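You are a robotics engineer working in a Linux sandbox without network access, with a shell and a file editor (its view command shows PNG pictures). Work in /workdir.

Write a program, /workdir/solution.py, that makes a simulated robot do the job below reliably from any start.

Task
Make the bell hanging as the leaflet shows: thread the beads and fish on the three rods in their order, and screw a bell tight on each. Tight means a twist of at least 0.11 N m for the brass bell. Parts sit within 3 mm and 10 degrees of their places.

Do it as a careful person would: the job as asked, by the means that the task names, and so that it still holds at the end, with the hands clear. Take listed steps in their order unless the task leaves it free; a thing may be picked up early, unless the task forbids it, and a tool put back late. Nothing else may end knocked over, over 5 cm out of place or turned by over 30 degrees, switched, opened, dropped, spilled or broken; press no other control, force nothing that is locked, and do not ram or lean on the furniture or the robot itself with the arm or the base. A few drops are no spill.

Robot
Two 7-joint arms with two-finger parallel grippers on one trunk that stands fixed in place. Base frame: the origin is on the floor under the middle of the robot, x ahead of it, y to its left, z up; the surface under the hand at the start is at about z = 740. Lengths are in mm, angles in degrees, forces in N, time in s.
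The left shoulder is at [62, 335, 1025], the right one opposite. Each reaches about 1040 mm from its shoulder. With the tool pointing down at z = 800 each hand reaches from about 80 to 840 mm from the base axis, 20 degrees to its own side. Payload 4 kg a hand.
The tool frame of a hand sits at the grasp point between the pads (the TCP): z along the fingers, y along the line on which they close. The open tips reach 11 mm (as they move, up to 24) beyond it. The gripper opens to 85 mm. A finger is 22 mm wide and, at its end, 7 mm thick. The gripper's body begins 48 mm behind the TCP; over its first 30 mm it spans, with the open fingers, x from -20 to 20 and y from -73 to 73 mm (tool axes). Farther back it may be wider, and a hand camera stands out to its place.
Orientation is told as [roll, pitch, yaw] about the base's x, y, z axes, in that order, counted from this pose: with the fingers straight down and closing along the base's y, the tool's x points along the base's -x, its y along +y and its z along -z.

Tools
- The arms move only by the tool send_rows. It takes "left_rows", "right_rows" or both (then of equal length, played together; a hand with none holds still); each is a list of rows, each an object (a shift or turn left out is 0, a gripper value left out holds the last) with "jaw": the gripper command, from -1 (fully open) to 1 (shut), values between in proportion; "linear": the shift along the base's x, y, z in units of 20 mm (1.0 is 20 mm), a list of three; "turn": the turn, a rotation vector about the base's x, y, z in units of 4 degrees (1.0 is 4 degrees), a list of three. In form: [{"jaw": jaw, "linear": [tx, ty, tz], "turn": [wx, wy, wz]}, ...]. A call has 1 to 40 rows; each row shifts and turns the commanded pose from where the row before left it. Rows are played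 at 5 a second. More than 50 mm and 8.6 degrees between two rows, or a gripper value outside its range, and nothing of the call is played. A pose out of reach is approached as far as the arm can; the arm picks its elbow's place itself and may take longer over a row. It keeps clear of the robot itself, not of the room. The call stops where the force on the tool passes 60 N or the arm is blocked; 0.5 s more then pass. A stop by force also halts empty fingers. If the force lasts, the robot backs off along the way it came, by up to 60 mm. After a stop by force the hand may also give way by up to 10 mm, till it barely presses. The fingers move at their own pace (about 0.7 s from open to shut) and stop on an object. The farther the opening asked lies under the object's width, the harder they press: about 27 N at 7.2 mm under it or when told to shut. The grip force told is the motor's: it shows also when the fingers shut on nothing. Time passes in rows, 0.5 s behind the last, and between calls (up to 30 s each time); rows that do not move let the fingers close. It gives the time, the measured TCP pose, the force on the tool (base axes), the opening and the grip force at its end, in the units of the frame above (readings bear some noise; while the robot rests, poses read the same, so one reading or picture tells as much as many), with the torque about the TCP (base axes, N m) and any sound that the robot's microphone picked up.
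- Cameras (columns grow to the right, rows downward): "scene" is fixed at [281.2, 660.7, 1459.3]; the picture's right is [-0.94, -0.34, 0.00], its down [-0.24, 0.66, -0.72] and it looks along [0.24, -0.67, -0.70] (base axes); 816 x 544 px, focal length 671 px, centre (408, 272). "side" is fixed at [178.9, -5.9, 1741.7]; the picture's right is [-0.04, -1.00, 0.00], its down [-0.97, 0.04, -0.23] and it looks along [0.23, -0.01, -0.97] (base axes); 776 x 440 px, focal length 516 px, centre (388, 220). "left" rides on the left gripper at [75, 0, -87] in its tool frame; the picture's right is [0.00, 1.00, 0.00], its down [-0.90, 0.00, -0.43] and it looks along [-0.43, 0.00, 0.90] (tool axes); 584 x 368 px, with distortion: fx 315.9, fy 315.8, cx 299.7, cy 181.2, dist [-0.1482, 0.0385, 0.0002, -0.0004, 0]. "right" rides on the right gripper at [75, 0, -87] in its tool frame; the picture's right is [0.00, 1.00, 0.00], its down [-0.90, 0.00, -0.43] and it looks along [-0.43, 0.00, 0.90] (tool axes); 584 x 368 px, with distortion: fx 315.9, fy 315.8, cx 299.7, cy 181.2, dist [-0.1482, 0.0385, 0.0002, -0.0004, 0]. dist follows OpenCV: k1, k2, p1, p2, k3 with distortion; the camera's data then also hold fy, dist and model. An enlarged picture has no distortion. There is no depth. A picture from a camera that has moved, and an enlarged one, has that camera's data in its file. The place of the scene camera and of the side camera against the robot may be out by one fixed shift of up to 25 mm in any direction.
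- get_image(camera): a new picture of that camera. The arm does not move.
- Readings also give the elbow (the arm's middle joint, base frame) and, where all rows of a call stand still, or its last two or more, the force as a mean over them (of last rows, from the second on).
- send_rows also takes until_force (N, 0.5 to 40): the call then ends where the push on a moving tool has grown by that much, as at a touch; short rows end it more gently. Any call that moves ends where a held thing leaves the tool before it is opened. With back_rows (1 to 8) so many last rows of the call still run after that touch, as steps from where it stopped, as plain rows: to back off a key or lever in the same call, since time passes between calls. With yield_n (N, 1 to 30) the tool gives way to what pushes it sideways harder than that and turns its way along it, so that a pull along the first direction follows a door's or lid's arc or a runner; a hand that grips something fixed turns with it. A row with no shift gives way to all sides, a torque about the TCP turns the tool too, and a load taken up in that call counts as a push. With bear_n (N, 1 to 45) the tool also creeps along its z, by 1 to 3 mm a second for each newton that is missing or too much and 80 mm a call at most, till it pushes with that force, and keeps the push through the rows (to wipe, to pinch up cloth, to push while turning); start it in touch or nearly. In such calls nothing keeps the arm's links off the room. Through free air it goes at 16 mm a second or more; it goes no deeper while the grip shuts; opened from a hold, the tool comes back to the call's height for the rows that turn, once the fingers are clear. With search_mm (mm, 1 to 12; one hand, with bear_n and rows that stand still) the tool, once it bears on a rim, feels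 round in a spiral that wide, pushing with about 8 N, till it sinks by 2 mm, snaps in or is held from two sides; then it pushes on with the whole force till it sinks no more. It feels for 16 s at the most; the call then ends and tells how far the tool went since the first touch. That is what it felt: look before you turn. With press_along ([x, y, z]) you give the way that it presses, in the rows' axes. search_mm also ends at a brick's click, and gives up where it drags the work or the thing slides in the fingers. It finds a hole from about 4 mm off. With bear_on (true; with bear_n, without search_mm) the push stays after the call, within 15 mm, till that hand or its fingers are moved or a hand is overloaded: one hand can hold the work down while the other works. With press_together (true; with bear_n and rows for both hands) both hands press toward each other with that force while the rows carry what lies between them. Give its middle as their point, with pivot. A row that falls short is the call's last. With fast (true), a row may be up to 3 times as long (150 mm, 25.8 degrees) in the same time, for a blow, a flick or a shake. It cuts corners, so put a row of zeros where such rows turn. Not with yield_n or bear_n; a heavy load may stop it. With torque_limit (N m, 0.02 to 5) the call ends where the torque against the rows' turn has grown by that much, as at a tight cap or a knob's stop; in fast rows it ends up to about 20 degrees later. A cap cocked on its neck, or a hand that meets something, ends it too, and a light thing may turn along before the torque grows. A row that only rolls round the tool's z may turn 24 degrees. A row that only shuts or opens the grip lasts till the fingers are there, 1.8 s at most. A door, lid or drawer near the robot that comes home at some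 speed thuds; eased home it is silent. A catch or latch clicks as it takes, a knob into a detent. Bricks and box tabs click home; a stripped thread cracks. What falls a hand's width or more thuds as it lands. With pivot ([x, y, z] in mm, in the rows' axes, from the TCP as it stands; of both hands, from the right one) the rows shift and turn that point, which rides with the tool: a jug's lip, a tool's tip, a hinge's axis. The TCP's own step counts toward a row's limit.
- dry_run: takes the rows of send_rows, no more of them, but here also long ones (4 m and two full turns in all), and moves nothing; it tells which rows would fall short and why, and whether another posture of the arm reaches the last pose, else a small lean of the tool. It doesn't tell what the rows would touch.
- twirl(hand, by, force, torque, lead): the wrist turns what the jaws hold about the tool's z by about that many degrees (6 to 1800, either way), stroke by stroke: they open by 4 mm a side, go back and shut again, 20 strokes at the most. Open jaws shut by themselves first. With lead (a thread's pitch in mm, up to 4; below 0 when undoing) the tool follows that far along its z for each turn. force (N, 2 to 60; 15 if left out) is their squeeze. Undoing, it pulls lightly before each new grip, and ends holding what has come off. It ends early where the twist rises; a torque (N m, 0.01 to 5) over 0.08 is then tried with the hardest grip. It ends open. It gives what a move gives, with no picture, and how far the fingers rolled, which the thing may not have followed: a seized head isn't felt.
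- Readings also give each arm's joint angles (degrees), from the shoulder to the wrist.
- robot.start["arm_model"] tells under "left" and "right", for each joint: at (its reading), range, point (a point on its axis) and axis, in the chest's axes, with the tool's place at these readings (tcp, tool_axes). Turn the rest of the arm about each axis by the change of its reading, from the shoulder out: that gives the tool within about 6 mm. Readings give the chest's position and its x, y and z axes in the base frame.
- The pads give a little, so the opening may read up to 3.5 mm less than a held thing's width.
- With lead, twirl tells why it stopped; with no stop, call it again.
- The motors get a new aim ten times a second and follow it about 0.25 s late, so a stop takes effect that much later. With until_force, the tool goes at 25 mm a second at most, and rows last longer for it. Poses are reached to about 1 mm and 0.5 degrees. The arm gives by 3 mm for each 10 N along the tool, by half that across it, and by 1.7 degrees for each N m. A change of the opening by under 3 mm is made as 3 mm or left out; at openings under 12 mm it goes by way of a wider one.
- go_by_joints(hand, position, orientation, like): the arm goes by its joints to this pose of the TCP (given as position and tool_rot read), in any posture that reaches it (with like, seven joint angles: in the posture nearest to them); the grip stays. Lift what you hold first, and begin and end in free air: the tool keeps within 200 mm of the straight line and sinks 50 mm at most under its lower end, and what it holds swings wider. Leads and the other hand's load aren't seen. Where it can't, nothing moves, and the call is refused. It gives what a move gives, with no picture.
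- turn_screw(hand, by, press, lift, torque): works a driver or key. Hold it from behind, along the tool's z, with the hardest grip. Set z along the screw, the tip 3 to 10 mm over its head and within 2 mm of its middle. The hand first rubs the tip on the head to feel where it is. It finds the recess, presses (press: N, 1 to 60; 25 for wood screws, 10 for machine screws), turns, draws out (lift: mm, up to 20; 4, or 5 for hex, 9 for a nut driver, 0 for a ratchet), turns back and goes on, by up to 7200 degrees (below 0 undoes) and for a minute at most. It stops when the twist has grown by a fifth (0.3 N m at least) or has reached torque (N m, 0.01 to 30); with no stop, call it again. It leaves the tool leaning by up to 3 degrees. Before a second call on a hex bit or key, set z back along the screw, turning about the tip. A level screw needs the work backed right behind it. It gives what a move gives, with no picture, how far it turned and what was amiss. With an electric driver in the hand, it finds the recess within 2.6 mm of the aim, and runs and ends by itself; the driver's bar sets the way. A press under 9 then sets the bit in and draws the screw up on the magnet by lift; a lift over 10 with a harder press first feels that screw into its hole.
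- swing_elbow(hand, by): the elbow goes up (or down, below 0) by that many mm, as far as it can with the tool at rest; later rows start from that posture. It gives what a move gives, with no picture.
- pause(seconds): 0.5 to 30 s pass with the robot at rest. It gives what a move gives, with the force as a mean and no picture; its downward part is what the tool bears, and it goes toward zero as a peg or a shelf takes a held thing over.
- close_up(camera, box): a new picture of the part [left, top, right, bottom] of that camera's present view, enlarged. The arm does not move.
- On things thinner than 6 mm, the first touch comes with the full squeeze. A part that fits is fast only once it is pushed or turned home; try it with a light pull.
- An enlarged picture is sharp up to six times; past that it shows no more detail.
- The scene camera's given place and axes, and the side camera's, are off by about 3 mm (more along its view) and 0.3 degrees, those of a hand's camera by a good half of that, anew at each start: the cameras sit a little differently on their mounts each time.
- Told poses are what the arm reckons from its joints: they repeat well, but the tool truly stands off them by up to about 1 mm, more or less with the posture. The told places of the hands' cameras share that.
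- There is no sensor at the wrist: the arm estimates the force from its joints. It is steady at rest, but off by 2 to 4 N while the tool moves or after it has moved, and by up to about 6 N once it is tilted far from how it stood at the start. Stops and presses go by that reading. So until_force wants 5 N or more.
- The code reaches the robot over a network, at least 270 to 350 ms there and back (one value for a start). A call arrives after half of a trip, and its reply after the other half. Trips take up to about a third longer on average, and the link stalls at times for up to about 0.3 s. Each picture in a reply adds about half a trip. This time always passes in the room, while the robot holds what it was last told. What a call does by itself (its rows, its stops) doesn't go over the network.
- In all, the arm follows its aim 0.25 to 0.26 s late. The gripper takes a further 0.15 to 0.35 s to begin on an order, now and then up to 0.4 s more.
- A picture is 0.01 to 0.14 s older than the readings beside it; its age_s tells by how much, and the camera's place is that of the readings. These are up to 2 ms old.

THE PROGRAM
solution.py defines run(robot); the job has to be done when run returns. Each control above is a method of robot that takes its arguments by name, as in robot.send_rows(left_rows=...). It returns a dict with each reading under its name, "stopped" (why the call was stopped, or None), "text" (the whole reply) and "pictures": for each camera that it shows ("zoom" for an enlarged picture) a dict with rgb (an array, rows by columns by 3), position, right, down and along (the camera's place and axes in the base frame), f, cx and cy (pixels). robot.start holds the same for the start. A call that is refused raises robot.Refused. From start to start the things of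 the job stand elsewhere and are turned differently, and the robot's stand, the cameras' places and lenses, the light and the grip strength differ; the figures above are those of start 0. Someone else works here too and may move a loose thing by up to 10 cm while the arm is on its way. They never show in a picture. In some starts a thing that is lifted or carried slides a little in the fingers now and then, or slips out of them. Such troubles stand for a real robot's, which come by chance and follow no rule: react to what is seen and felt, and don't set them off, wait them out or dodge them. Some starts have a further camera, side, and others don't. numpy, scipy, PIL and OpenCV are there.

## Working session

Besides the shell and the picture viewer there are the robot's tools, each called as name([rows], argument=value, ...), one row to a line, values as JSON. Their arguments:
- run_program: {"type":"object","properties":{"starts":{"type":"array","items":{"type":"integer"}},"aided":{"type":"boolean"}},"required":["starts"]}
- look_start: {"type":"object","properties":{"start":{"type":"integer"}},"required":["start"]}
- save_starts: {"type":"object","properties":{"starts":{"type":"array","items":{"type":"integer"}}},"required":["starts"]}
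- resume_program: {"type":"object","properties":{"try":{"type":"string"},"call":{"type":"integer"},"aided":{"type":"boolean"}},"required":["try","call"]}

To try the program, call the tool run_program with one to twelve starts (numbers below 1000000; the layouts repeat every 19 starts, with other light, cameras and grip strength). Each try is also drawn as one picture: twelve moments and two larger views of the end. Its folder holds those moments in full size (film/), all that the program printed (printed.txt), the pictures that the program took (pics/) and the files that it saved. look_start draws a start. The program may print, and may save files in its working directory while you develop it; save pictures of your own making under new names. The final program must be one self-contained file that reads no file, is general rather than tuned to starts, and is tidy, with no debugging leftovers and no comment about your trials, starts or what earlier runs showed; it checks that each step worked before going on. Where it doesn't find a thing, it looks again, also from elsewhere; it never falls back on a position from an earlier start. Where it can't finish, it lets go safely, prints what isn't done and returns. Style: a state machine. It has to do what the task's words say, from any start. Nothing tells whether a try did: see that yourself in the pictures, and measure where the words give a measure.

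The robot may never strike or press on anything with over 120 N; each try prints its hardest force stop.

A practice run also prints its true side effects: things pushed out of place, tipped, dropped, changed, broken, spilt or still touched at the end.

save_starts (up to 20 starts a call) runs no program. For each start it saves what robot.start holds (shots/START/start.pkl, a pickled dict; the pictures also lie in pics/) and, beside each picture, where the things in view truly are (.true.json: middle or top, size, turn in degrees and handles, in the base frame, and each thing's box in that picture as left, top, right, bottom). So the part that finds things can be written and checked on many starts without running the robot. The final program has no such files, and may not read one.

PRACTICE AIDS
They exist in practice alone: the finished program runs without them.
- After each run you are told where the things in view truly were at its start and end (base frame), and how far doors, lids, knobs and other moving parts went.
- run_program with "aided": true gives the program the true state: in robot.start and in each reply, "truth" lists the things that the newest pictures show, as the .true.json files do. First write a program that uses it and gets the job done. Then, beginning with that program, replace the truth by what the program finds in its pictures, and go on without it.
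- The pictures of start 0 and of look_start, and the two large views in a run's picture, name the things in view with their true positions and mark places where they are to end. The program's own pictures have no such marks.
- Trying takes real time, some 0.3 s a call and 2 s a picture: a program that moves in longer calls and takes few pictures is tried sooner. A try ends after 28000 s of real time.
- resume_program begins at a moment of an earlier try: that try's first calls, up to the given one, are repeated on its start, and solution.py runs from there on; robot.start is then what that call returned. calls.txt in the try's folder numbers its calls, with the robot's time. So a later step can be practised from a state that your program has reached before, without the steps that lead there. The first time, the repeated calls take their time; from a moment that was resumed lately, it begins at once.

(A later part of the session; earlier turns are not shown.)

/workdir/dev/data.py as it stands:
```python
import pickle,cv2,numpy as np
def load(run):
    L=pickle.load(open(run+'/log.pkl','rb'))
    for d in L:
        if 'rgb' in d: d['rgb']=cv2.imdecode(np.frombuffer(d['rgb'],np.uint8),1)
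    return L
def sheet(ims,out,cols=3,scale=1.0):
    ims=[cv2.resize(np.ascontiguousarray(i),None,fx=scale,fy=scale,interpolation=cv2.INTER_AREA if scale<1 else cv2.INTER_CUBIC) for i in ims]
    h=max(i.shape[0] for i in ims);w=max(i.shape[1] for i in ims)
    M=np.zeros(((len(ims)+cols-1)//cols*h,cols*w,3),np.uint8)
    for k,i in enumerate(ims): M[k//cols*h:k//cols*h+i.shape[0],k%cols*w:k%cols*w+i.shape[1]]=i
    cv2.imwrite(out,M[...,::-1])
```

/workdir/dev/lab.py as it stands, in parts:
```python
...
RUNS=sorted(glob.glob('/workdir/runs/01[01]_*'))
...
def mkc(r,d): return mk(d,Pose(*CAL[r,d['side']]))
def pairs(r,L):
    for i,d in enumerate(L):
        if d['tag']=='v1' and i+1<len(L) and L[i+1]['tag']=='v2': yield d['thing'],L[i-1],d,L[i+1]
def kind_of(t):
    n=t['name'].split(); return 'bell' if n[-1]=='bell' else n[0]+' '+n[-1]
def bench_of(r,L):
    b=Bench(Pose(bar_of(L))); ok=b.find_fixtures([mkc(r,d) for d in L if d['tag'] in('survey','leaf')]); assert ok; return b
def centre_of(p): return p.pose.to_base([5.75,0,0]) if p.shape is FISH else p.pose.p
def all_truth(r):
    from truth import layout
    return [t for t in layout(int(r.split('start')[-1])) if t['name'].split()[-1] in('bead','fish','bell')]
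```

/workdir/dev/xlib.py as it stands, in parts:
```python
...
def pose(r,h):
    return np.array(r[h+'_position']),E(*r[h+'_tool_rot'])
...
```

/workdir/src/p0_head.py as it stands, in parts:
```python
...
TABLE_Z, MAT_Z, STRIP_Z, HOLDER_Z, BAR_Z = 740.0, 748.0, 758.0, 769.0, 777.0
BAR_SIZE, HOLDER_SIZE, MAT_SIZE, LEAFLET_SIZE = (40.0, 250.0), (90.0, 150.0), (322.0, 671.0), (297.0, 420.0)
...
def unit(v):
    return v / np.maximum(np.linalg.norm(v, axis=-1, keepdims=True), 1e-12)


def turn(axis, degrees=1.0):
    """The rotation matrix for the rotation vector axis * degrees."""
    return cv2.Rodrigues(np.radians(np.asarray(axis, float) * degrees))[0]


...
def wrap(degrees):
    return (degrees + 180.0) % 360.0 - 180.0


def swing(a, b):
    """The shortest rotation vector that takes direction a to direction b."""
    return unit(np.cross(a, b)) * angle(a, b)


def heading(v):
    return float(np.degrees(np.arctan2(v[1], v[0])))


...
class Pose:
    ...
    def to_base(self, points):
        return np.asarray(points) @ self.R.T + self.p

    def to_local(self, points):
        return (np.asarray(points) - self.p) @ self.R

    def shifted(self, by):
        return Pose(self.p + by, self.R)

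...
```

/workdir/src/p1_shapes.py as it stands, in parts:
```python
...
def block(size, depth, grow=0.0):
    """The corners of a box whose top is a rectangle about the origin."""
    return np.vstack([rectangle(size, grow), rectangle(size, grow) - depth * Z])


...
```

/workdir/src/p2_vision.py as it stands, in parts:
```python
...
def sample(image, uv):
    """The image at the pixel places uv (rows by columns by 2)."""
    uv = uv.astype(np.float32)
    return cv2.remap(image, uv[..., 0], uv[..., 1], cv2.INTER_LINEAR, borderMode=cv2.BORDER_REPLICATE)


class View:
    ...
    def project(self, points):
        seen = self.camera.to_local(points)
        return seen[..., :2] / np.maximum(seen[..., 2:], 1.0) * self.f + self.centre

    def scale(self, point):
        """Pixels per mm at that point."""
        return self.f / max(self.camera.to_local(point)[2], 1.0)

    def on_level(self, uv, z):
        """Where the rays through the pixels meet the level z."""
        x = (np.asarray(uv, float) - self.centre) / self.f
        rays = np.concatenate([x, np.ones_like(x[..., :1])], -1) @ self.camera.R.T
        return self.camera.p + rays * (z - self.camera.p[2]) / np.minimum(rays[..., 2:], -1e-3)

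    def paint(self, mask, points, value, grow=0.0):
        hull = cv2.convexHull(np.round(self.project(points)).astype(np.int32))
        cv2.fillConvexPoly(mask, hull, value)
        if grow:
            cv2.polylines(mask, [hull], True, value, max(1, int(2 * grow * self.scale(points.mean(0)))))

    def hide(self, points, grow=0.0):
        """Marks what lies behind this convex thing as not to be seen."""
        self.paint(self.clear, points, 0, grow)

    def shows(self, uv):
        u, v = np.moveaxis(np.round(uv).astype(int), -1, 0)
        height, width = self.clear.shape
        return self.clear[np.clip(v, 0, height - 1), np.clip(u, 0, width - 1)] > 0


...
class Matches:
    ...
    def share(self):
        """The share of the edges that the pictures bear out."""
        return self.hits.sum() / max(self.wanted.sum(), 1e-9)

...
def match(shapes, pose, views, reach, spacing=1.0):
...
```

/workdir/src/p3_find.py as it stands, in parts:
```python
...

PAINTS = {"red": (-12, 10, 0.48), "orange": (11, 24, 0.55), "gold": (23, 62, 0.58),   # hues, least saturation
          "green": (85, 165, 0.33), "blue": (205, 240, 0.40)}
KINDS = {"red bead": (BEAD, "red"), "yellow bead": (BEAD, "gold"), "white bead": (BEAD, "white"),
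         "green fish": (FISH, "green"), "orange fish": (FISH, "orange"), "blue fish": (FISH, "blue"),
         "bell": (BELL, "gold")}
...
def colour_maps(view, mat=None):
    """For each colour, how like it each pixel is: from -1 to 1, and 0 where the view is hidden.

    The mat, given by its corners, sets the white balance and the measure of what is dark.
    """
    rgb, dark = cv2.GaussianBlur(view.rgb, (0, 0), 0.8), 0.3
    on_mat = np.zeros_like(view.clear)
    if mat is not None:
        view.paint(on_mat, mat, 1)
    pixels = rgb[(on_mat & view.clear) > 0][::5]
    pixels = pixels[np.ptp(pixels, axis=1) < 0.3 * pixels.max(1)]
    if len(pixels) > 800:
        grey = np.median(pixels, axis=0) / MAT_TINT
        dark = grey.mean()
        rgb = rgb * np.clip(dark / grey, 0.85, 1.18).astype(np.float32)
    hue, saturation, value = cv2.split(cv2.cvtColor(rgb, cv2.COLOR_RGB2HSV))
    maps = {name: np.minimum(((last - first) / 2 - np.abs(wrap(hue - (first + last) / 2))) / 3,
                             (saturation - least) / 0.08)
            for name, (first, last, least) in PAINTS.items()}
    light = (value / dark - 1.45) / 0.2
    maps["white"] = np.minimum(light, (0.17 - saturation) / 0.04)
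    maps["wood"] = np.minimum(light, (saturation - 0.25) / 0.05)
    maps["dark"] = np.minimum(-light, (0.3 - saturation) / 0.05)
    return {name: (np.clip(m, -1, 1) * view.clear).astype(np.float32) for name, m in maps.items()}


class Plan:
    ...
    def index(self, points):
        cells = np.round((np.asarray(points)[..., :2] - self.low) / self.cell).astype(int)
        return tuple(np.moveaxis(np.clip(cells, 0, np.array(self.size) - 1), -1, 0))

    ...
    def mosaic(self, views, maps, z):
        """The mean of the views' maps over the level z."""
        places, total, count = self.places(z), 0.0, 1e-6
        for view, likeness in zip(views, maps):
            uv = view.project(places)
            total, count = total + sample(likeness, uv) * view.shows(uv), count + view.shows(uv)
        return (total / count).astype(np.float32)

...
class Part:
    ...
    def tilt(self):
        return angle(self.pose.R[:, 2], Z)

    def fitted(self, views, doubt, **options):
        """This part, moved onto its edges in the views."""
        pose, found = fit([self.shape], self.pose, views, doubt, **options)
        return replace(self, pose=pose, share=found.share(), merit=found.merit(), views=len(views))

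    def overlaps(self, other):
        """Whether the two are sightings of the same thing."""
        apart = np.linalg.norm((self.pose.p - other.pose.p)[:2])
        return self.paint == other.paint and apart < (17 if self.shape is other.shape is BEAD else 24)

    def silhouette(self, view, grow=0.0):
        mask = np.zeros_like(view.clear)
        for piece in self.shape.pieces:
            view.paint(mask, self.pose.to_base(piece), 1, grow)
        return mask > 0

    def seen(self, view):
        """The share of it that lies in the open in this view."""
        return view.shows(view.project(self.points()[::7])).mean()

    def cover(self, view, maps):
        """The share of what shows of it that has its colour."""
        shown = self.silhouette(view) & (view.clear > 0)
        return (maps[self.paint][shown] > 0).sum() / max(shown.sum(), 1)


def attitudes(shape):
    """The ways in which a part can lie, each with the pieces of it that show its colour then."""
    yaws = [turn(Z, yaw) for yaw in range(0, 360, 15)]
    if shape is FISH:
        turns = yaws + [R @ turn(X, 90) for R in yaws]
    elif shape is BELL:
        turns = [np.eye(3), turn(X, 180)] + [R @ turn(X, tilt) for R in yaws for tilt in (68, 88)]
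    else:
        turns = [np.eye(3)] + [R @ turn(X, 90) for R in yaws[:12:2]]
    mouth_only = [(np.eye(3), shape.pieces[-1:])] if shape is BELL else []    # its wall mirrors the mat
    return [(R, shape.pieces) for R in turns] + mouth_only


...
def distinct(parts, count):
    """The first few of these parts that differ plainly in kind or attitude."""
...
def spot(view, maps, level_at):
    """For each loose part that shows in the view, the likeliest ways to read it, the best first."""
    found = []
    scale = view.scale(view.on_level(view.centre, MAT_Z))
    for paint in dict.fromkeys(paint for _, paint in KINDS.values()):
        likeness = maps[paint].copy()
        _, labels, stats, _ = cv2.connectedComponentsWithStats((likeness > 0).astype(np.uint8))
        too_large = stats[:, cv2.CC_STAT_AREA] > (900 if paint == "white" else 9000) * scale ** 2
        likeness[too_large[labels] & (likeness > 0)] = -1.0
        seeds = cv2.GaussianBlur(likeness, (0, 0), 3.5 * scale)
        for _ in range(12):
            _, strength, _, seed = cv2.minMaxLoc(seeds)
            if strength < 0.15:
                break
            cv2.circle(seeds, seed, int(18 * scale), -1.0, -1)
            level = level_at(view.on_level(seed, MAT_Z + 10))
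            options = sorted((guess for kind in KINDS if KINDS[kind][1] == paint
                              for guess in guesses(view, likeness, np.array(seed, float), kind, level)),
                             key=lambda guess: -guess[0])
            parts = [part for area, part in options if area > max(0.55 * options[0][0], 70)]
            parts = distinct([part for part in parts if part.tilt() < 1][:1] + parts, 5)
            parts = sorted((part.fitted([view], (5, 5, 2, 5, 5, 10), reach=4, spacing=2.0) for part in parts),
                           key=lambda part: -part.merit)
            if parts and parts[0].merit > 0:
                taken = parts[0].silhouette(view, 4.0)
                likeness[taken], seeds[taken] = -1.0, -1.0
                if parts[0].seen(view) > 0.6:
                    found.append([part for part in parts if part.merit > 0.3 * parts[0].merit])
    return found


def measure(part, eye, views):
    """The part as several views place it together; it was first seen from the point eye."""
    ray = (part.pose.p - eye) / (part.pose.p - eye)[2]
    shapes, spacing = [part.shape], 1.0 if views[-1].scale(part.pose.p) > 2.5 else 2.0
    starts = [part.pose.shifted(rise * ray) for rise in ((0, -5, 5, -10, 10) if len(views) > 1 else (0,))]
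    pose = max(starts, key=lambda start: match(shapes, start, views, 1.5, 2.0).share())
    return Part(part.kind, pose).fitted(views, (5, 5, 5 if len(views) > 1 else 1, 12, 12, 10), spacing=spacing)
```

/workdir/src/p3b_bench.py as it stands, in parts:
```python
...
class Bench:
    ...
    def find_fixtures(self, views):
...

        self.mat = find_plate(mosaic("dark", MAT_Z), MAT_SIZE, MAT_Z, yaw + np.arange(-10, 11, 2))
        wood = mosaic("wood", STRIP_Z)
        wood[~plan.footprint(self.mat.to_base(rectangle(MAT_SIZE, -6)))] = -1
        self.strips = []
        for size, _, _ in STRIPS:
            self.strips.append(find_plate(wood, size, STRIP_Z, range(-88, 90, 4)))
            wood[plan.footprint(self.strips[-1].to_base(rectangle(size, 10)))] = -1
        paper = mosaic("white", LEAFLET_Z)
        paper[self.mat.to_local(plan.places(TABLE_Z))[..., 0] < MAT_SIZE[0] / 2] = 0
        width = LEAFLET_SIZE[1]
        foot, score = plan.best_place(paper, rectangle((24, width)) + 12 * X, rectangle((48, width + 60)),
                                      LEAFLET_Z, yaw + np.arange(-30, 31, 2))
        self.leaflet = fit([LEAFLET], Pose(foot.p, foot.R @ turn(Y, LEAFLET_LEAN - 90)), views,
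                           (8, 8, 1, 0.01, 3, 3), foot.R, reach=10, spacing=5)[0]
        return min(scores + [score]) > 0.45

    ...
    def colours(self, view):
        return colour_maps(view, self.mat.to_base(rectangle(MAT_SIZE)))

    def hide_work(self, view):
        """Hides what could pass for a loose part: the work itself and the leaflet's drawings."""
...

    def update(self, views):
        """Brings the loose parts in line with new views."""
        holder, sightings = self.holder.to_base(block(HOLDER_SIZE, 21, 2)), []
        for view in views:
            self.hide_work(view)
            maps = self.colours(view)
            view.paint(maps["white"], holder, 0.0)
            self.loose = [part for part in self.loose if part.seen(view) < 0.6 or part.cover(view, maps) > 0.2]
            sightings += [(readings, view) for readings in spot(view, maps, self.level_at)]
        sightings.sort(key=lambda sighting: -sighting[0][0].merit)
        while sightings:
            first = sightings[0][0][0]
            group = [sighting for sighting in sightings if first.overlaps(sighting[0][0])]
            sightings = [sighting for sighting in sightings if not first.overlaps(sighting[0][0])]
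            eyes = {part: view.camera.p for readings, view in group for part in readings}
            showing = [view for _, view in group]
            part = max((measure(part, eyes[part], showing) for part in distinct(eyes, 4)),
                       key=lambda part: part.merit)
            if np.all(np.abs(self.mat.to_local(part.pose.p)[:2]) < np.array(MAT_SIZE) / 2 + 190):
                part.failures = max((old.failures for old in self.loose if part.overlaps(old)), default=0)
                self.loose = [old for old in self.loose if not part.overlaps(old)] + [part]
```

View /workdir/view/a.png

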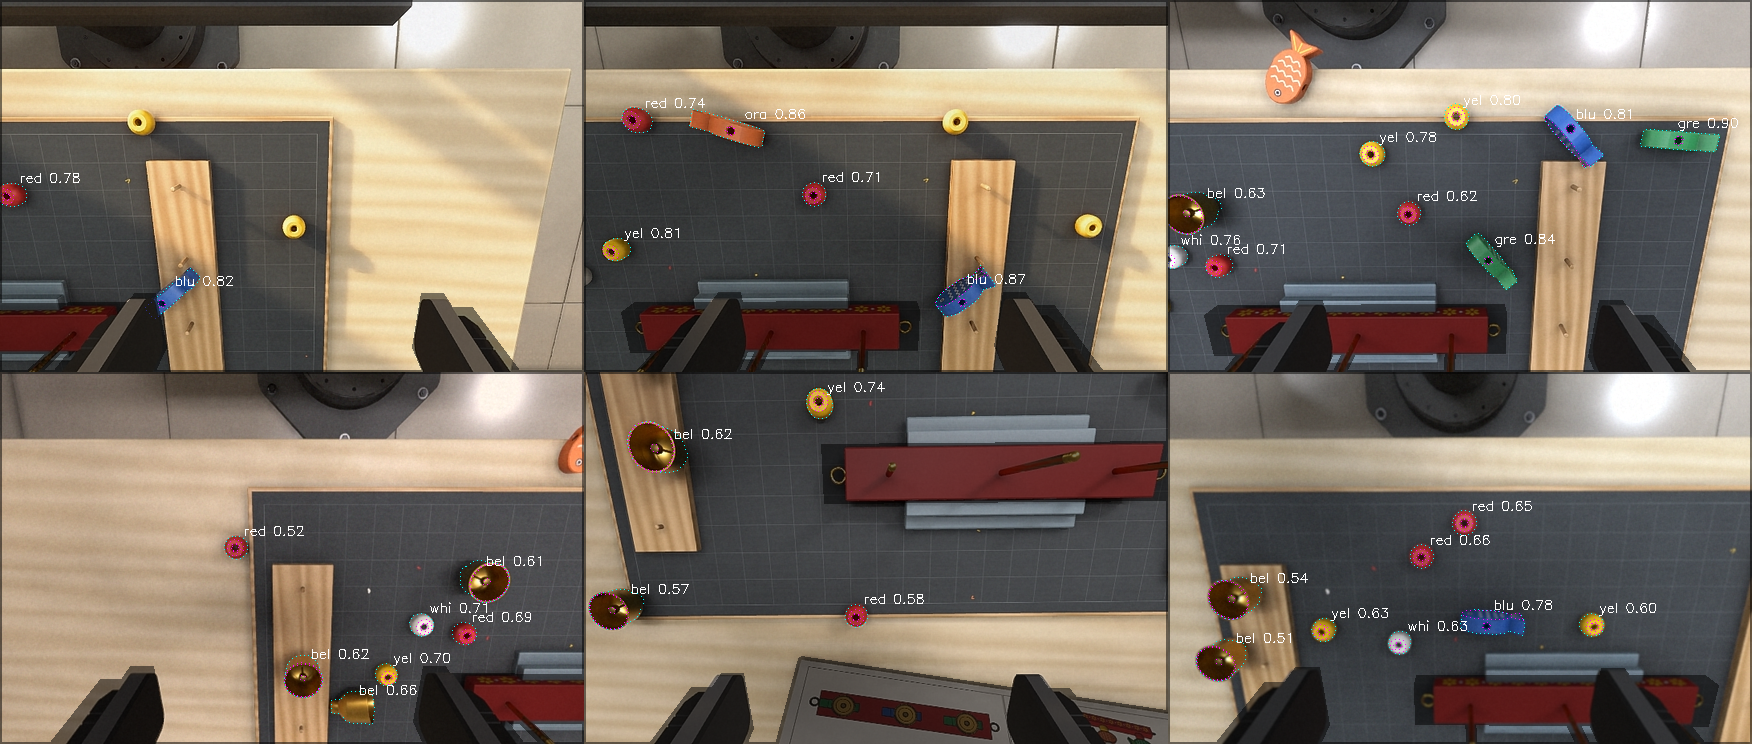

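```bash
cd /workdir && python - <<'E'
s=open('src/p3_find.py').read()
a=s.index('PAINTS ='); b=s.index('KINDS =')
s=s[:a]+'''PAINT_HUES = {"red": (-12, 10), "orange": (11, 24), "gold": (23, 64), "green": (85, 165), "blue": (205, 240)}
LEAST_SATURATION = np.array([(20, 0.42), (26, 0.58), (38, 0.58), (50, 0.43), (85, 0.33), (165, 0.33),
                             (205, 0.40)]).T     # by hue: highest where bare wood lies
'''+s[b:]
a=s.index('    maps = {name: np.minimum(((last'); b=s.index('    maps["wood"]')
s=s[:a]+'''    vivid = (saturation - np.interp(hue, *LEAST_SATURATION)) / 0.08
    maps = {name: np.minimum(vivid, ((last - first) / 2 - np.abs(wrap(hue - (first + last) / 2))) / 3)
            for name, (first, last) in PAINT_HUES.items()}
    light, pale = (value / dark - 1.45) / 0.2, rgb.min(2)
    width = int(30 * view.scale(view.on_level(view.centre, MAT_Z)))
    ground = cv2.morphologyEx(pale, cv2.MORPH_OPEN, np.ones((width, width)))
    maps["paper"] = np.minimum(light, (0.17 - saturation) / 0.04)
    maps["white"] = np.minimum(maps["paper"], ((pale - ground) / (ground + 0.1) - 0.2) / 0.1)
'''+s[b:]
s=s.replace('''        _, labels, stats, _ = cv2.connectedComponentsWithStats((likeness > 0).astype(np.uint8))
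        too_large = stats[:, cv2.CC_STAT_AREA] > (900 if paint == "white" else 9000) * scale ** 2
        likeness[too_large[labels] & (likeness > 0)] = -1.0
''','')
open('src/p3_find.py','w').write(s)
s=open('src/p3b_bench.py').read()
s=s.replace('mosaic("white"','mosaic("paper"')
open('src/p3b_bench.py','w').write(s)
E
OMP_NUM_THREADS=1 python /tmp/t2.py
cat > /tmp/t4.py <<'E'
exec(open('/workdir/dev/lab.py').read())
from multiprocessing import Pool
cv2.setNumThreads(1)
def one(r):
    L=load(r); b=bench_of(r,L); T=all_truth(r); o=''; E=[]; t0=time.time(); n=0
    for t,d0,d1,d2 in pairs(r,L):
        b.loose=[]; b.update([mkc(r,d) for d in (d0,d1,d2)]); n+=1
        c=[p for p in b.loose if p.kind==kind_of(t) and np.linalg.norm((centre_of(p)-t['centre'])[:2])<15]
        for p in b.loose:
            if not any(p.kind==kind_of(u) and np.linalg.norm((centre_of(p)-u['centre'])[:2])<15 for u in T): o+=f'\n   FALSE {p.kind} {p.pose.p-b.bar.p*[1,1,0]} {p.tilt():.0f} {p.share:.2f} v{p.views} (at {t["centre"]})'
        if not c: o+=f"\n   MISS {kind_of(t)} {t['centre']} {t['tilt']}"; continue
        p=c[0]; e=centre_of(p)-t['centre']
        tl=min(p.tilt(),180-p.tilt()); tt=min(t['tilt'],180-t['tilt'])
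        E.append((p.kind,*e,tl-tt,p.share,tt))
        if np.linalg.norm(e[:2])>2 or abs(e[2])>2.5 or abs(tl-tt)>6 or p.share<.4 or p.views<3 or (p.shape is FISH and abs(wrap(heading(p.pose.R[:,0])-t['yaw']))>3): o+=f"\n   poor {p.kind} {t['centre']} e{e} tilt {tl:.0f}/{tt} yaw {heading(p.pose.R[:,0]):.0f}/{t['yaw']} sh {p.share:.2f} v{p.views}"
    return f'{r[-8:]} {n} {(time.time()-t0)/n:.1f}s'+o,E
A=[]
with Pool(2) as P:
    for o,E in P.imap(one,RUNS): print(o); A+=E
for k in KINDS:
    a=np.array([e[1:] for e in A if e[0]==k]); print(k,len(a),'med',np.median(a,0)[:5],'mad',1.48*np.median(abs(a-np.median(a,0)),0)[:5],'min share %.2f'%a[:,4].min())
E
OMP_NUM_THREADS=1 python /tmp/t4.py
```

```text
_start22 16 8.5s 
   FALSE white bead [-260.04  259.25  750.47] 104 0.49
   FALSE white bead [-261.3  -116.92  750.54] 97 0.38
_start27 21 8.2s 
   poor red bead [362.0, -139.0, 756.0] e[-0.47  0.67  2.38] tilt 87/0 yaw 6/65.0 sh 0.49 v3
   FALSE white bead [-260.01   73.2   750.58] 88 0.41
   FALSE white bead [-258.5   -86.42  750.39] 94 0.40
   FALSE white bead [-250.83 -134.71  748.57] 87 0.29
   FALSE white bead [-258.14   52.27  750.43] 87 0.42
   FALSE white bead [-258.56  -67.05  750.37] 92 0.37
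   FALSE white bead [-252.46   -6.14  750.5 ] 90 0.34
   FALSE white bead [-281.65  109.5   743.66] 84 0.28
start124 15 9.3s 
   MISS orange fish [313.0, 117.0, 747.0] 90
   FALSE white bead [-244.42  -65.82  750.33] 88 0.43
   FALSE white bead [-260.22  -50.51  750.43] 96 0.38
start144 18 8.3s 
   FALSE white bead [-278.84  195.12  750.46] 100 0.41
   FALSE white bead [-279.6    67.12  750.26] 95 0.46
   FALSE white bead [-261.67 -119.93  750.41] 91 0.26
   FALSE white bead [-247.51 -198.96  750.46] 91 0.26
start164 15 7.1s 
   FALSE white bead [-261.75 -118.39  750.45] 102 0.44
_start20 14 7.6s 
   poor yellow bead [682.0, 361.0, 751.0] e[0.53 0.78 0.19] tilt 83/26 yaw 5/150.0 sh 0.53 v3
start206 14 8.0s 
start226 15 7.6s 
   FALSE white bead [-259.65  262.82  750.41] 104 0.49
start246 17 6.9s 
   poor yellow bead [315.0, 461.0, 750.0] e[-0.04 -0.6   0.47] tilt 85/19 yaw 67/141.0 sh 0.65 v2
   FALSE white bead [-259.62  190.79  750.41] 83 0.45
   FALSE white bead [-283.63  -54.3   750.42] 76 0.41
   FALSE white bead [-254.15  248.23  750.48] 89 0.25
_start40 14 5.2s 
_start61 17 7.9s 
   FALSE white bead [ 240.52 -183.58  750.41] 102 0.33
   FALSE white bead [-247.64    8.76  750.45] 97 0.29
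   FALSE white bead [-247.74 -123.36  750.35] 95 0.30
_start81 14 6.8s 
_start22 10 1.7s
   poor yellow bead [337.0, 36.0, 756.0] e[-1.    0.28  1.17] tilt 0/0 yaw 2/-72.0 sh 0.81 v2
   FALSE white bead [-257.75  458.09  750.64] 85 0.37 v1 (at [377.0, 388.0, 748.0])
   poor white bead [368.0, -134.0, 756.0] e[-1.05  0.71  1.3 ] tilt 0/0 yaw -1/103.0 sh 0.63 v1
   FALSE white bead [-268.72 -394.8   750.46] 96 0.37 v1 (at [267.0, -215.0, 756.0])
_start27 12 1.8s
   FALSE white bead [-281.57   20.06  750.34] 89 0.36 v1 (at [312.0, 32.0, 762.0])
   FALSE white bead [-246.62  155.09  750.36] 81 0.32 v1 (at [288.0, 288.0, 760.0])
   FALSE white bead [-268.11 -105.33  750.67] 90 0.39 v1 (at [362.0, -139.0, 756.0])
   poor yellow bead [374.0, -16.0, 756.0] e[-1.61  1.08 -1.  ] tilt 2/0 yaw -2/-114.0 sh 0.75 v1
   poor white bead [395.0, -203.0, 756.0] e[-1.52  0.8   2.77] tilt 1/0 yaw 1/-76.0 sh 0.70 v3
   FALSE white bead [-248.69 -440.05  750.27] 87 0.23 v1 (at [413.0, -266.0, 778.0])
   FALSE white bead [-286.16 -103.66  750.43] 93 0.28 v1 (at [420.0, -82.0, 768.0])
   poor bell [420.0, -82.0, 768.0] e[-1.4   1.44  1.74] tilt 1/0 yaw -2/-68.0 sh 0.83 v3
start124 14 2.1s
   FALSE white bead [-254.55  162.25  749.78] 84 0.52 v2 (at [367.0, 354.0, 765.0])
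   FALSE white bead [-248.34  188.21  750.46] 89 0.35 v1 (at [367.0, 354.0, 765.0])
   FALSE white bead [-248.35  247.44  750.45] 88 0.25 v1 (at [367.0, 354.0, 765.0])
   FALSE white bead [-249.      6.51  750.68] 89 0.27 v1 (at [434.0, 212.0, 756.0])
   FALSE white bead [-249.84    8.7   750.27] 89 0.42 v1 (at [350.0, 256.0, 756.0])
   FALSE white bead [-248.5   -16.49  750.87] 85 0.42 v1 (at [350.0, 256.0, 756.0])
   FALSE white bead [-247.86   27.55  750.48] 91 0.34 v1 (at [350.0, 256.0, 756.0])
   poor yellow bead [529.0, -45.0, 756.0] e[-0.53  0.68  0.69] tilt 0/0 yaw -1/-145.0 sh 0.74 v2
   FALSE white bead [-247.69  -81.83  750.4 ] 93 0.33 v1 (at [313.0, 117.0, 747.0])
   FALSE white bead [-259.38  -48.02  750.47] 93 0.16 v1 (at [313.0, 117.0, 747.0])
   FALSE white bead [-325.36  -50.08  750.5 ] 95 0.27 v1 (at [313.0, 117.0, 747.0])
   poor bell [562.0, -79.0, 764.0] e[-0.7   0.96 -1.  ] tilt 65/72 yaw -168/20.0 sh 0.52 v3
start144 14 1.6s
   FALSE white bead [-249.26  105.66  742.95] 83 0.36 v3 (at [360.0, 96.0, 756.0])
   poor red bead [465.0, 27.0, 756.0] e[0.07 0.39 0.75] tilt 0/0 yaw -1/49.0 sh 0.93 v1
   FALSE white bead [-306.06 -102.4   750.36] 88 0.34 v1 (at [420.0, -245.0, 756.0])
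   FALSE white bead [-255.33 -112.44  750.45] 90 0.28 v1 (at [420.0, -245.0, 756.0])
   FALSE white bead [-291.15 -128.08  750.73] 92 0.35 v1 (at [476.0, -237.0, 756.0])
   FALSE white bead [-256.84 -112.77  750.76] 90 0.35 v1 (at [476.0, -237.0, 756.0])
   FALSE white bead [-285.84 -108.97  750.27] 89 0.26 v1 (at [476.0, -237.0, 756.0])
   FALSE white bead [-245.63 -100.49  750.43] 93 0.43 v1 (at [393.0, -97.0, 762.0])
   FALSE white bead [-315.08  -90.45  750.26] 90 0.61 v1 (at [393.0, -97.0, 762.0])
   FALSE white bead [-314.44   13.68  750.51] 86 0.34 v1 (at [393.0, -97.0, 762.0])
   FALSE white bead [-314.78   52.09  750.66] 91 0.26 v1 (at [393.0, -97.0, 762.0])
   poor white bead [421.0, -189.0, 756.0] e[0.99 0.43 2.84] tilt 0/0 yaw -1/-130.0 sh 0.67 v3
start164 14 1.8s
   FALSE white bead [-253.33  160.62  750.24] 95 0.35 v1 (at [345.0, 330.0, 762.0])
   FALSE white bead [-229.91 -126.71  750.09] 91 0.49 v1 (at [253.0, 28.0, 756.0])
   FALSE white bead [-279.38 -182.44  750.52] 87 0.30 v1 (at [229.0, -87.0, 751.0])
   FALSE white bead [-279.46 -273.52  750.58] 86 0.17 v1 (at [229.0, -87.0, 751.0])
   FALSE white bead [-279.78 -123.48  750.47] 86 0.18 v1 (at [229.0, -87.0, 751.0])
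   FALSE white bead [-246.45   25.17  750.1 ] 98 0.38 v1 (at [333.0, -127.0, 756.0])
   poor white bead [423.0, -159.0, 756.0] e[-0.12  1.44  0.86] tilt 0/0 yaw -0/-147.0 sh 0.63 v1
   FALSE white bead [-246.77 -301.69  748.82] 6 0.29 v1 (at [353.0, -86.0, 762.0])
_start20 12 1.8s
   poor yellow bead [625.0, 72.0, 756.0] e[-0.53  1.37 -0.39] tilt 3/0 yaw -5/-69.0 sh 0.71 v1
   poor yellow bead [682.0, 361.0, 751.0] e[ 1.48  0.57 -2.56] tilt 78/26 yaw 149/150.0 sh 0.56 v3
start206 14 1.9s
   FALSE white bead [-254.17  127.69  750.26] 86 0.20 v1 (at [339.0, 278.0, 756.0])
   poor yellow bead [376.0, -179.0, 756.0] e[-1.05  0.73  1.89] tilt 0/0 yaw 3/84.0 sh 0.83 v2
   poor white bead [400.0, -136.0, 756.0] e[-0.79  1.34  1.8 ] tilt 0/0 yaw -1/-15.0 sh 0.76 v2
   FALSE white bead [-245.43  -60.57  750.12] 112 0.54 v1 (at [276.0, -232.0, 756.0])
   FALSE white bead [-241.   -202.74  750.53] 81 0.32 v1 (at [335.0, 3.0, 762.0])
   FALSE white bead [-239.96 -152.31  749.83] 88 0.30 v1 (at [325.0, -275.0, 778.0])
start226 14 1.7s
   MISS yellow bead [349.0, 364.0, 756.0] 0
   poor blue fish [410.0, 246.0, 772.0] e[ 0.54 -0.62  2.64] tilt 1/0 yaw 129/129.0 sh 0.85 v3
   poor red bead [318.0, 106.0, 756.0] e[ 0.27 -0.21  0.81] tilt 0/0 yaw -1/50.0 sh 0.95 v1
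   FALSE white bead [-248.31  121.98  750.5 ] 90 0.27 v1 (at [255.0, 232.0, 756.0])
   poor yellow bead [255.0, 232.0, 756.0] e[-0.11 -0.64  1.64] tilt 0/0 yaw 2/15.0 sh 0.82 v2
   poor orange fish [260.0, 38.0, 762.0] e[ 0.69 -2.51  1.4 ] tilt 0/0 yaw -107/-108.0 sh 0.87 v3
   poor bell [430.0, -221.0, 778.0] e[ 0.28 -2.07  1.22] tilt 1/0 yaw -5/-5.0 sh 0.84 v3
   poor bell [529.0, -313.0, 755.0] e[-0.43 -2.18  0.77] tilt 65/65 yaw 6/-50.0 sh 0.66 v3
start246 14 1.4s
   FALSE white bead [-247.48    7.14  750.21] 90 0.39 v1 (at [425.0, 135.0, 756.0])
   FALSE white bead [-265.33  -73.64  750.86] 89 0.45 v1 (at [360.0, -24.0, 756.0])
   poor red bead [331.0, 14.0, 756.0] e[-0.93  0.32  0.44] tilt 0/0 yaw -1/92.0 sh 0.84 v1
   MISS bell [390.0, -180.0, 778.0] 0
   MISS bell [447.0, -202.0, 778.0] 0
_start40 14 1.7s
   FALSE white bead [-246.74  252.18  750.94] 86 0.29 v1 (at [283.0, 142.0, 762.0])
   FALSE white bead [-246.75   25.45  750.4 ] 88 0.23 v1 (at [283.0, 142.0, 762.0])
   poor yellow bead [531.0, 99.0, 756.0] e[ 0.54  0.32 -1.46] tilt 3/0 yaw -1/31.0 sh 0.73 v1
   poor orange fish [349.0, 166.0, 762.0] e[ 0.45 -0.6   1.02] tilt 1/0 yaw -88/-88.0 sh 0.80 v1
_start61 14 1.5s
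   poor yellow bead [543.0, 228.0, 756.0] e[ 0.02 -0.25  0.14] tilt 3/0 yaw -0/80.0 sh 0.68 v1
   FALSE white bead [-276.78  106.    750.37] 88 0.41 v1 (at [350.0, -23.0, 762.0])
   FALSE white bead [-270.8    17.02  750.43] 90 0.34 v1 (at [350.0, -23.0, 762.0])
   FALSE white bead [-298.97   -4.5   750.82] 94 0.39 v1 (at [301.0, 112.0, 756.0])
   FALSE white bead [-298.71  103.25  750.36] 80 0.35 v1 (at [301.0, 112.0, 756.0])
   poor yellow bead [433.0, 243.0, 756.0] e[-0.45 -0.15  0.54] tilt 1/0 yaw 1/-114.0 sh 0.84 v2
   poor yellow bead [445.0, -185.0, 756.0] e[-0.21 -0.53 -0.62] tilt 3/0 yaw -5/4.0 sh 0.71 v1
   FALSE white bead [-286.85 -103.42  750.31] 83 0.40 v1 (at [371.0, -227.0, 756.0])
   FALSE white bead [-286.3  -136.15  750.09] 87 0.25 v1 (at [371.0, -227.0, 756.0])
   poor white bead [371.0, -227.0, 756.0] e[-0.79 -0.03  1.16] tilt 0/0 yaw -1/58.0 sh 0.76 v1
   FALSE yellow bead [ 109.69 -334.35  758.24] 84 0.54 v1 (at [624.0, -160.0, 756.0])
   FALSE white bead [-276.29 -173.65  750.07] 102 0.31 v1 (at [411.0, -311.0, 778.0])
   MISS bell [411.0, -311.0, 778.0] 0
_start81 14 1.9s
   FALSE white bead [-249.98  -47.26  750.54] 91 0.31 v1 (at [263.0, 74.0, 762.0])
   FALSE white bead [-245.85  113.56  750.46] 94 0.25 v1 (at [272.0, 203.0, 756.0])
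   FALSE white bead [-254.85  136.11  750.33] 92 0.28 v1 (at [272.0, 203.0, 756.0])
   poor yellow bead [435.0, -128.0, 756.0] e[-0.63 -1.68  0.41] tilt 3/0 yaw 2/57.0 sh 0.71 v1
red bead 36 med [-0.25  0.29  0.85  0.36  0.79] mad [0.71 0.77 0.63 0.23 0.05] min share 0.62
yellow bead 33 med [-0.11  0.27  0.79  0.56  0.78] mad [0.76 0.64 0.85 0.61 0.07] min share 0.56
white bead 12 med [-0.33  0.57  1.42  0.41  0.67] mad [0.88 0.93 0.47 0.27 0.05] min share 0.59
green fish 22 med [-0.1   0.19  0.73  0.44  0.82] mad [0.62 0.67 0.55 0.36 0.03] min share 0.68
orange fish 11 med [-0.28 -0.15  1.02  0.37  0.84] mad [0.25 0.67 0.8  0.23 0.05] min share 0.76
blue fish 12 med [-0.05 -0.18  0.61  0.33  0.8 ] mad [0.44 0.46 0.33 0.29 0.04] min share 0.69
bell 30 med [-0.47  0.12  0.65  0.62  0.78] mad [0.44 0.75 0.77 0.25 0.06] min share 0.51
```

```bash
cd /workdir && cat > /tmp/t3.py <<'E'
exec(open('/workdir/dev/lab.py').read())
ims=[]
for name,c,paint in (('226',[349,364],'gold'),('246',[390,-180],'gold'),('61',[411,-311],'gold'),('124',[313,117],'orange'),('20',[682,361],'gold')):
    r=[r for r in RUNS if r.endswith('start'+name)][0]
    L=load(r); b=bench_of(r,L)
    t,d0,d1,d2=[p for p in pairs(r,L) if p[0]['centre'][:2]==c][0]; c=np.array(t['centre'])
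    ds=[d for d in L if d['tag']=='survey' and mkc(r,d).shows(mkc(r,d).project(c))][:1]
    for d in ds+[d0,d1,d2]:
        v=mkc(r,d); b.hide_work(v); m=b.colours(v)[paint]; uv=v.project(c)
        g=np.dstack(np.meshgrid(*[np.linspace(-40,40,200)*v.scale(c)]*2))+uv
        ims.append(np.hstack([(sample(v.rgb,g)*255).astype('u1'),np.dstack([(sample(m,g)*127+127).astype('u1')]*3)]))
sheet(ims,'/workdir/view/a.png',4,1.0)
E
python /tmp/t3.py
```

```text
(no output)
```

View /workdir/view/a.png

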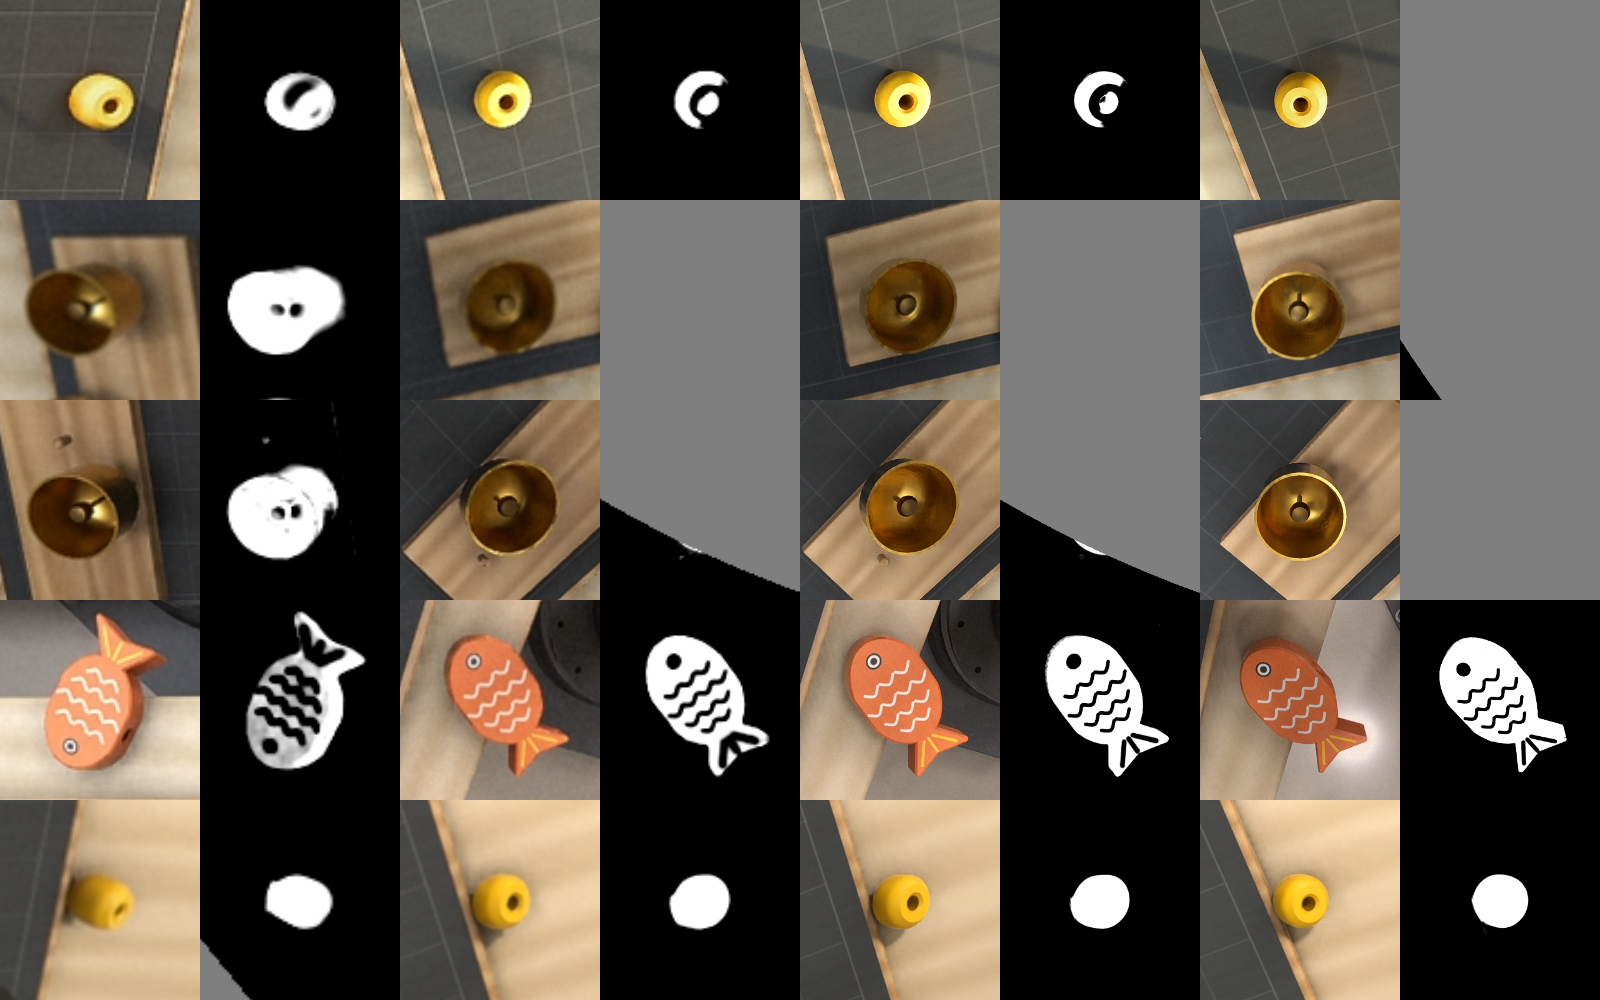

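```bash
cd /workdir && python - <<'E'
s=open('src/p2_vision.py').read()
a=s.index('    def paint(self'); b=s.index('    def hide(')
s=s[:a]+'''    def paint(self, mask, points, value, grow=0.0):
        """Fills the picture of a convex thing, cut off 30 mm before the lens, and grow mm round it."""
        depths = self.camera.to_local(points)[:, 2] - 30
        cuts = [a + (b - a) * da / (da - db) for b, db in zip(points[depths <= 0], depths[depths <= 0])
                for a, da in zip(points[depths > 0], depths[depths > 0])]
        points = np.vstack([points[depths > 0], *cuts])
        if len(points):
            hull = cv2.convexHull(np.round(self.project(points)).astype(np.int32))
            cv2.fillConvexPoly(mask, hull, value)
            if grow:
                width = 2 * grow * min(self.scale(points.mean(0)), 10.0)
                cv2.polylines(mask, [hull], True, value, max(1, int(width)))

'''+s[b:]
open('src/p2_vision.py','w').write(s)
s=open('src/p3_find.py').read()
s=s.replace("(50, 0.43), (85, 0.33)","(48, 0.45), (56, 0.36), (85, 0.33)").replace('''(165, 0.33),
                             (205''','''
                             (165, 0.33), (205''').replace("(85, 0.33), \n","(85, 0.33),\n")
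s=s.replace('''    vivid = (saturation - np.interp(hue, *LEAST_SATURATION)) / 0.08
    maps = {name: np.minimum(vivid, ((last - first) / 2 - np.abs(wrap(hue - (first + last) / 2))) / 3)
            for name, (first, last) in PAINT_HUES.items()}
    light, pale = (value / dark - 1.45) / 0.2, rgb.min(2)
    width = int(30 * view.scale(view.on_level(view.centre, MAT_Z)))
    ground = cv2.morphologyEx(pale, cv2.MORPH_OPEN, np.ones((width, width)))
''','''    scale, maps = view.scale(view.on_level(view.centre, MAT_Z)), {}
    vivid = (saturation - np.interp(hue, *LEAST_SATURATION)) / 0.08
    speck = cv2.getStructuringElement(cv2.MORPH_ELLIPSE, (2 * int(2 * scale) + 1,) * 2)
    for name, (first, last) in PAINT_HUES.items():
        in_range = ((last - first) / 2 - np.abs(wrap(hue - (first + last) / 2))) / 3
        maps[name] = cv2.morphologyEx(np.minimum(vivid, in_range).astype(np.float32), cv2.MORPH_CLOSE, speck)
    light, pale = (value / dark - 1.45) / 0.2, rgb.min(2)
    ground = cv2.morphologyEx(pale, cv2.MORPH_OPEN, np.ones((int(30 * scale),) * 2))
''')
s=s.replace('''

def attitudes(''','''
    def spill(self, view, maps):
        """The share of its near surroundings that has its colour too."""
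        around = self.silhouette(view, 6.0) & ~self.silhouette(view, 2.0) & (view.clear > 0)
        return (maps["paper" if self.paint == "white" else self.paint][around] > 0).sum() / max(around.sum(), 1)


def attitudes(''')
s=s.replace('''                if parts[0].seen(view) > 0.6:
''','''                if parts[0].seen(view) > 0.6 and parts[0].spill(view, maps) < 0.25:
''')
a=s.index('def measure(')
s=s[:a]+'''def turned_to_hole(bead, view):
    """The bead, turned so that its hole lies on the darkest spot that it shows."""
    scale, middle = view.scale(bead.pose.p), view.project(bead.pose.p)
    steps = np.arange(-14, 14.1, 0.5)
    offsets = np.dstack(np.meshgrid(steps, steps))
    light = sample(view.tones, middle + offsets * scale)[..., 0] + 0.05
    pit = cv2.GaussianBlur(light, (0, 0), 2.5) / cv2.GaussianBlur(light, (0, 0), 7.0)
    within = np.linalg.norm(offsets, axis=2) < 7.0
    across = offsets[within][pit[within].argmin()] / 7.5
    axis = view.camera.R[:, :2] @ across + np.sqrt(1 - across @ across) * unit(view.camera.p - bead.pose.p)
    return replace(bead, pose=Pose(bead.pose.p, turn(swing(Z, axis))))


def measure(readings, eyes, views):
    """The reading of a part that several views bear out best, placed by all of them together.

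    eyes tells from where each reading was made, as its depth along that ray is in doubt.
    """
    spacing = 1.0 if views[-1].scale(readings[0].pose.p) > 2.5 else 2.0
    doubt, rises = ((5, 5, 5, 12, 12, 10), (0, -5, 5, -10, 10)) if len(views) > 1 else ((5, 5, 1, 8, 8, 10), (0,))
    parts = []
    for part in readings:
        ray = part.pose.p - eyes[part]
        pose = max((part.pose.shifted(rise * ray / ray[2]) for rise in rises),
                   key=lambda pose: match([part.shape], pose, views, 1.5, 2.0).share())
        parts.append(Part(part.kind, pose).fitted(views, doubt, spacing=spacing))
    best = max(parts, key=lambda part: part.merit)
    if best.shape is BEAD:
        turned = turned_to_hole(best, views[-1]).fitted(views, doubt, reach=2, spacing=spacing)
        best = max(best, turned, key=lambda part: part.merit)
    return best
'''
open('src/p3_find.py','w').write(s)
s=open('src/p3b_bench.py').read()
a=s.index('    def update')
s=s[:a]+'''    def update(self, views):
        """Brings the loose parts in line with new views."""
        holder, sightings, covers = self.holder.to_base(block(HOLDER_SIZE, 21, 2)), [], {}
        for view in views:
            self.hide_work(view)
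            maps = self.colours(view)
            view.paint(maps["white"], holder, 0.0)
            sightings += [(readings, view) for readings in spot(view, maps, self.level_at)]
            for part in self.loose:
                if part.seen(view) > 0.6:
                    covers[part] = max(covers.get(part, 0.0), part.cover(view, maps))
        self.loose = [part for part in self.loose if covers.get(part, 1.0) > 0.25]
        sightings.sort(key=lambda sighting: -sighting[0][0].merit)
        while sightings:
            first = sightings[0][0][0]
            eyes = {part: view.camera.p for readings, view in sightings if first.overlaps(readings[0])
                    for part in readings}
            sightings = [sighting for sighting in sightings if not first.overlaps(sighting[0][0])]
            part = measure(distinct(eyes, 4), eyes, [view for view in views if first.seen(view) > 0.6])
            near_mat = np.all(np.abs(self.mat.to_local(part.pose.p)[:2]) < np.array(MAT_SIZE) / 2 + 190)
            if near_mat and part.share > 0.3:
                part.failures = max((old.failures for old in self.loose if part.overlaps(old)), default=0)
                self.loose = [old for old in self.loose if not part.overlaps(old)] + [part]
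'''
open('src/p3b_bench.py','w').write(s)
E
sed -i 's/ or p.views<3//; s/norm(e\[:2\])>2 or abs(e\[2\])>2.5/norm(e[:2])>2.6 or abs(e[2])>3/' /tmp/t4.py
OMP_NUM_THREADS=1 python /tmp/t2.py | head -40; OMP_NUM_THREADS=1 python /tmp/t4.py | tail -45
```

```text
_start22 14 7.9s 
_start27 14 9.3s 
start124 14 9.0s 
start144 14 8.7s 
start164 14 9.0s 
_start20 14 10.0s 
start206 14 8.2s 
start226 14 8.0s 
start246 14 10.4s 
_start40 14 8.0s 
_start61 14 9.5s 
_start81 14 9.4s 
_start22 10 2.0s
_start27 12 2.0s
start124 14 2.2s
   poor bell [562.0, -79.0, 764.0] e[-0.64  0.95 -0.93] tilt 65/72 yaw -169/20.0 sh 0.51 v3
start144 14 2.1s
   FALSE white bead [-249.26  105.66  742.95] 83 0.36 v3 (at [360.0, 96.0, 756.0])
   poor bell [402.0, -293.0, 763.0] e[ 0.07  0.08 -0.65] tilt 82/73 yaw -129/11.0 sh 0.56 v3
start164 14 2.4s
   FALSE white bead [-253.78  160.64  750.26] 92 0.34 v1 (at [345.0, 330.0, 762.0])
   FALSE white bead [-279.37 -182.46  750.52] 87 0.30 v1 (at [229.0, -87.0, 751.0])
_start20 12 2.5s
start206 14 2.2s
start226 14 2.1s
   poor orange fish [260.0, 38.0, 762.0] e[ 0.69 -2.51  1.4 ] tilt 0/0 yaw -107/-108.0 sh 0.87 v3
start246 14 2.1s
   FALSE bell [ -40.45 -336.61  760.61] 2 0.50 v1 (at [331.0, 14.0, 756.0])
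_start40 14 2.0s
_start61 14 1.9s
   FALSE yellow bead [ 109.65 -334.33  758.29] 86 0.55 v1 (at [624.0, -160.0, 756.0])
_start81 14 2.3s
   FALSE white bead [-380.43  306.38  749.98] 91 0.32 v1 (at [297.0, 326.0, 756.0])
red bead 36 med [-0.24  0.23  0.98  0.37  0.79] mad [0.72 0.85 0.62 0.2  0.05] min share 0.62
yellow bead 34 med [-0.06  0.11  1.07  0.35  0.81] mad [0.74 0.6  0.55 0.23 0.05] min share 0.64
white bead 12 med [-0.33  0.41  1.63  0.53  0.67] mad [0.88 0.65 0.73 0.33 0.02] min share 0.59
green fish 22 med [-0.09  0.2   0.72  0.45  0.82] mad [0.62 0.65 0.56 0.4  0.02] min share 0.68
orange fish 11 med [-0.28 -0.16  1.11  0.27  0.84] mad [0.25 0.65 0.67 0.14 0.04] min share 0.75
blue fish 12 med [-0.05 -0.18  0.58  0.29  0.8 ] mad [0.45 0.48 0.33 0.26 0.05] min share 0.70
bell 33 med [-0.5   0.18  0.59  0.66  0.77] mad [0.42 0.73 0.79 0.25 0.07] min share 0.51
```

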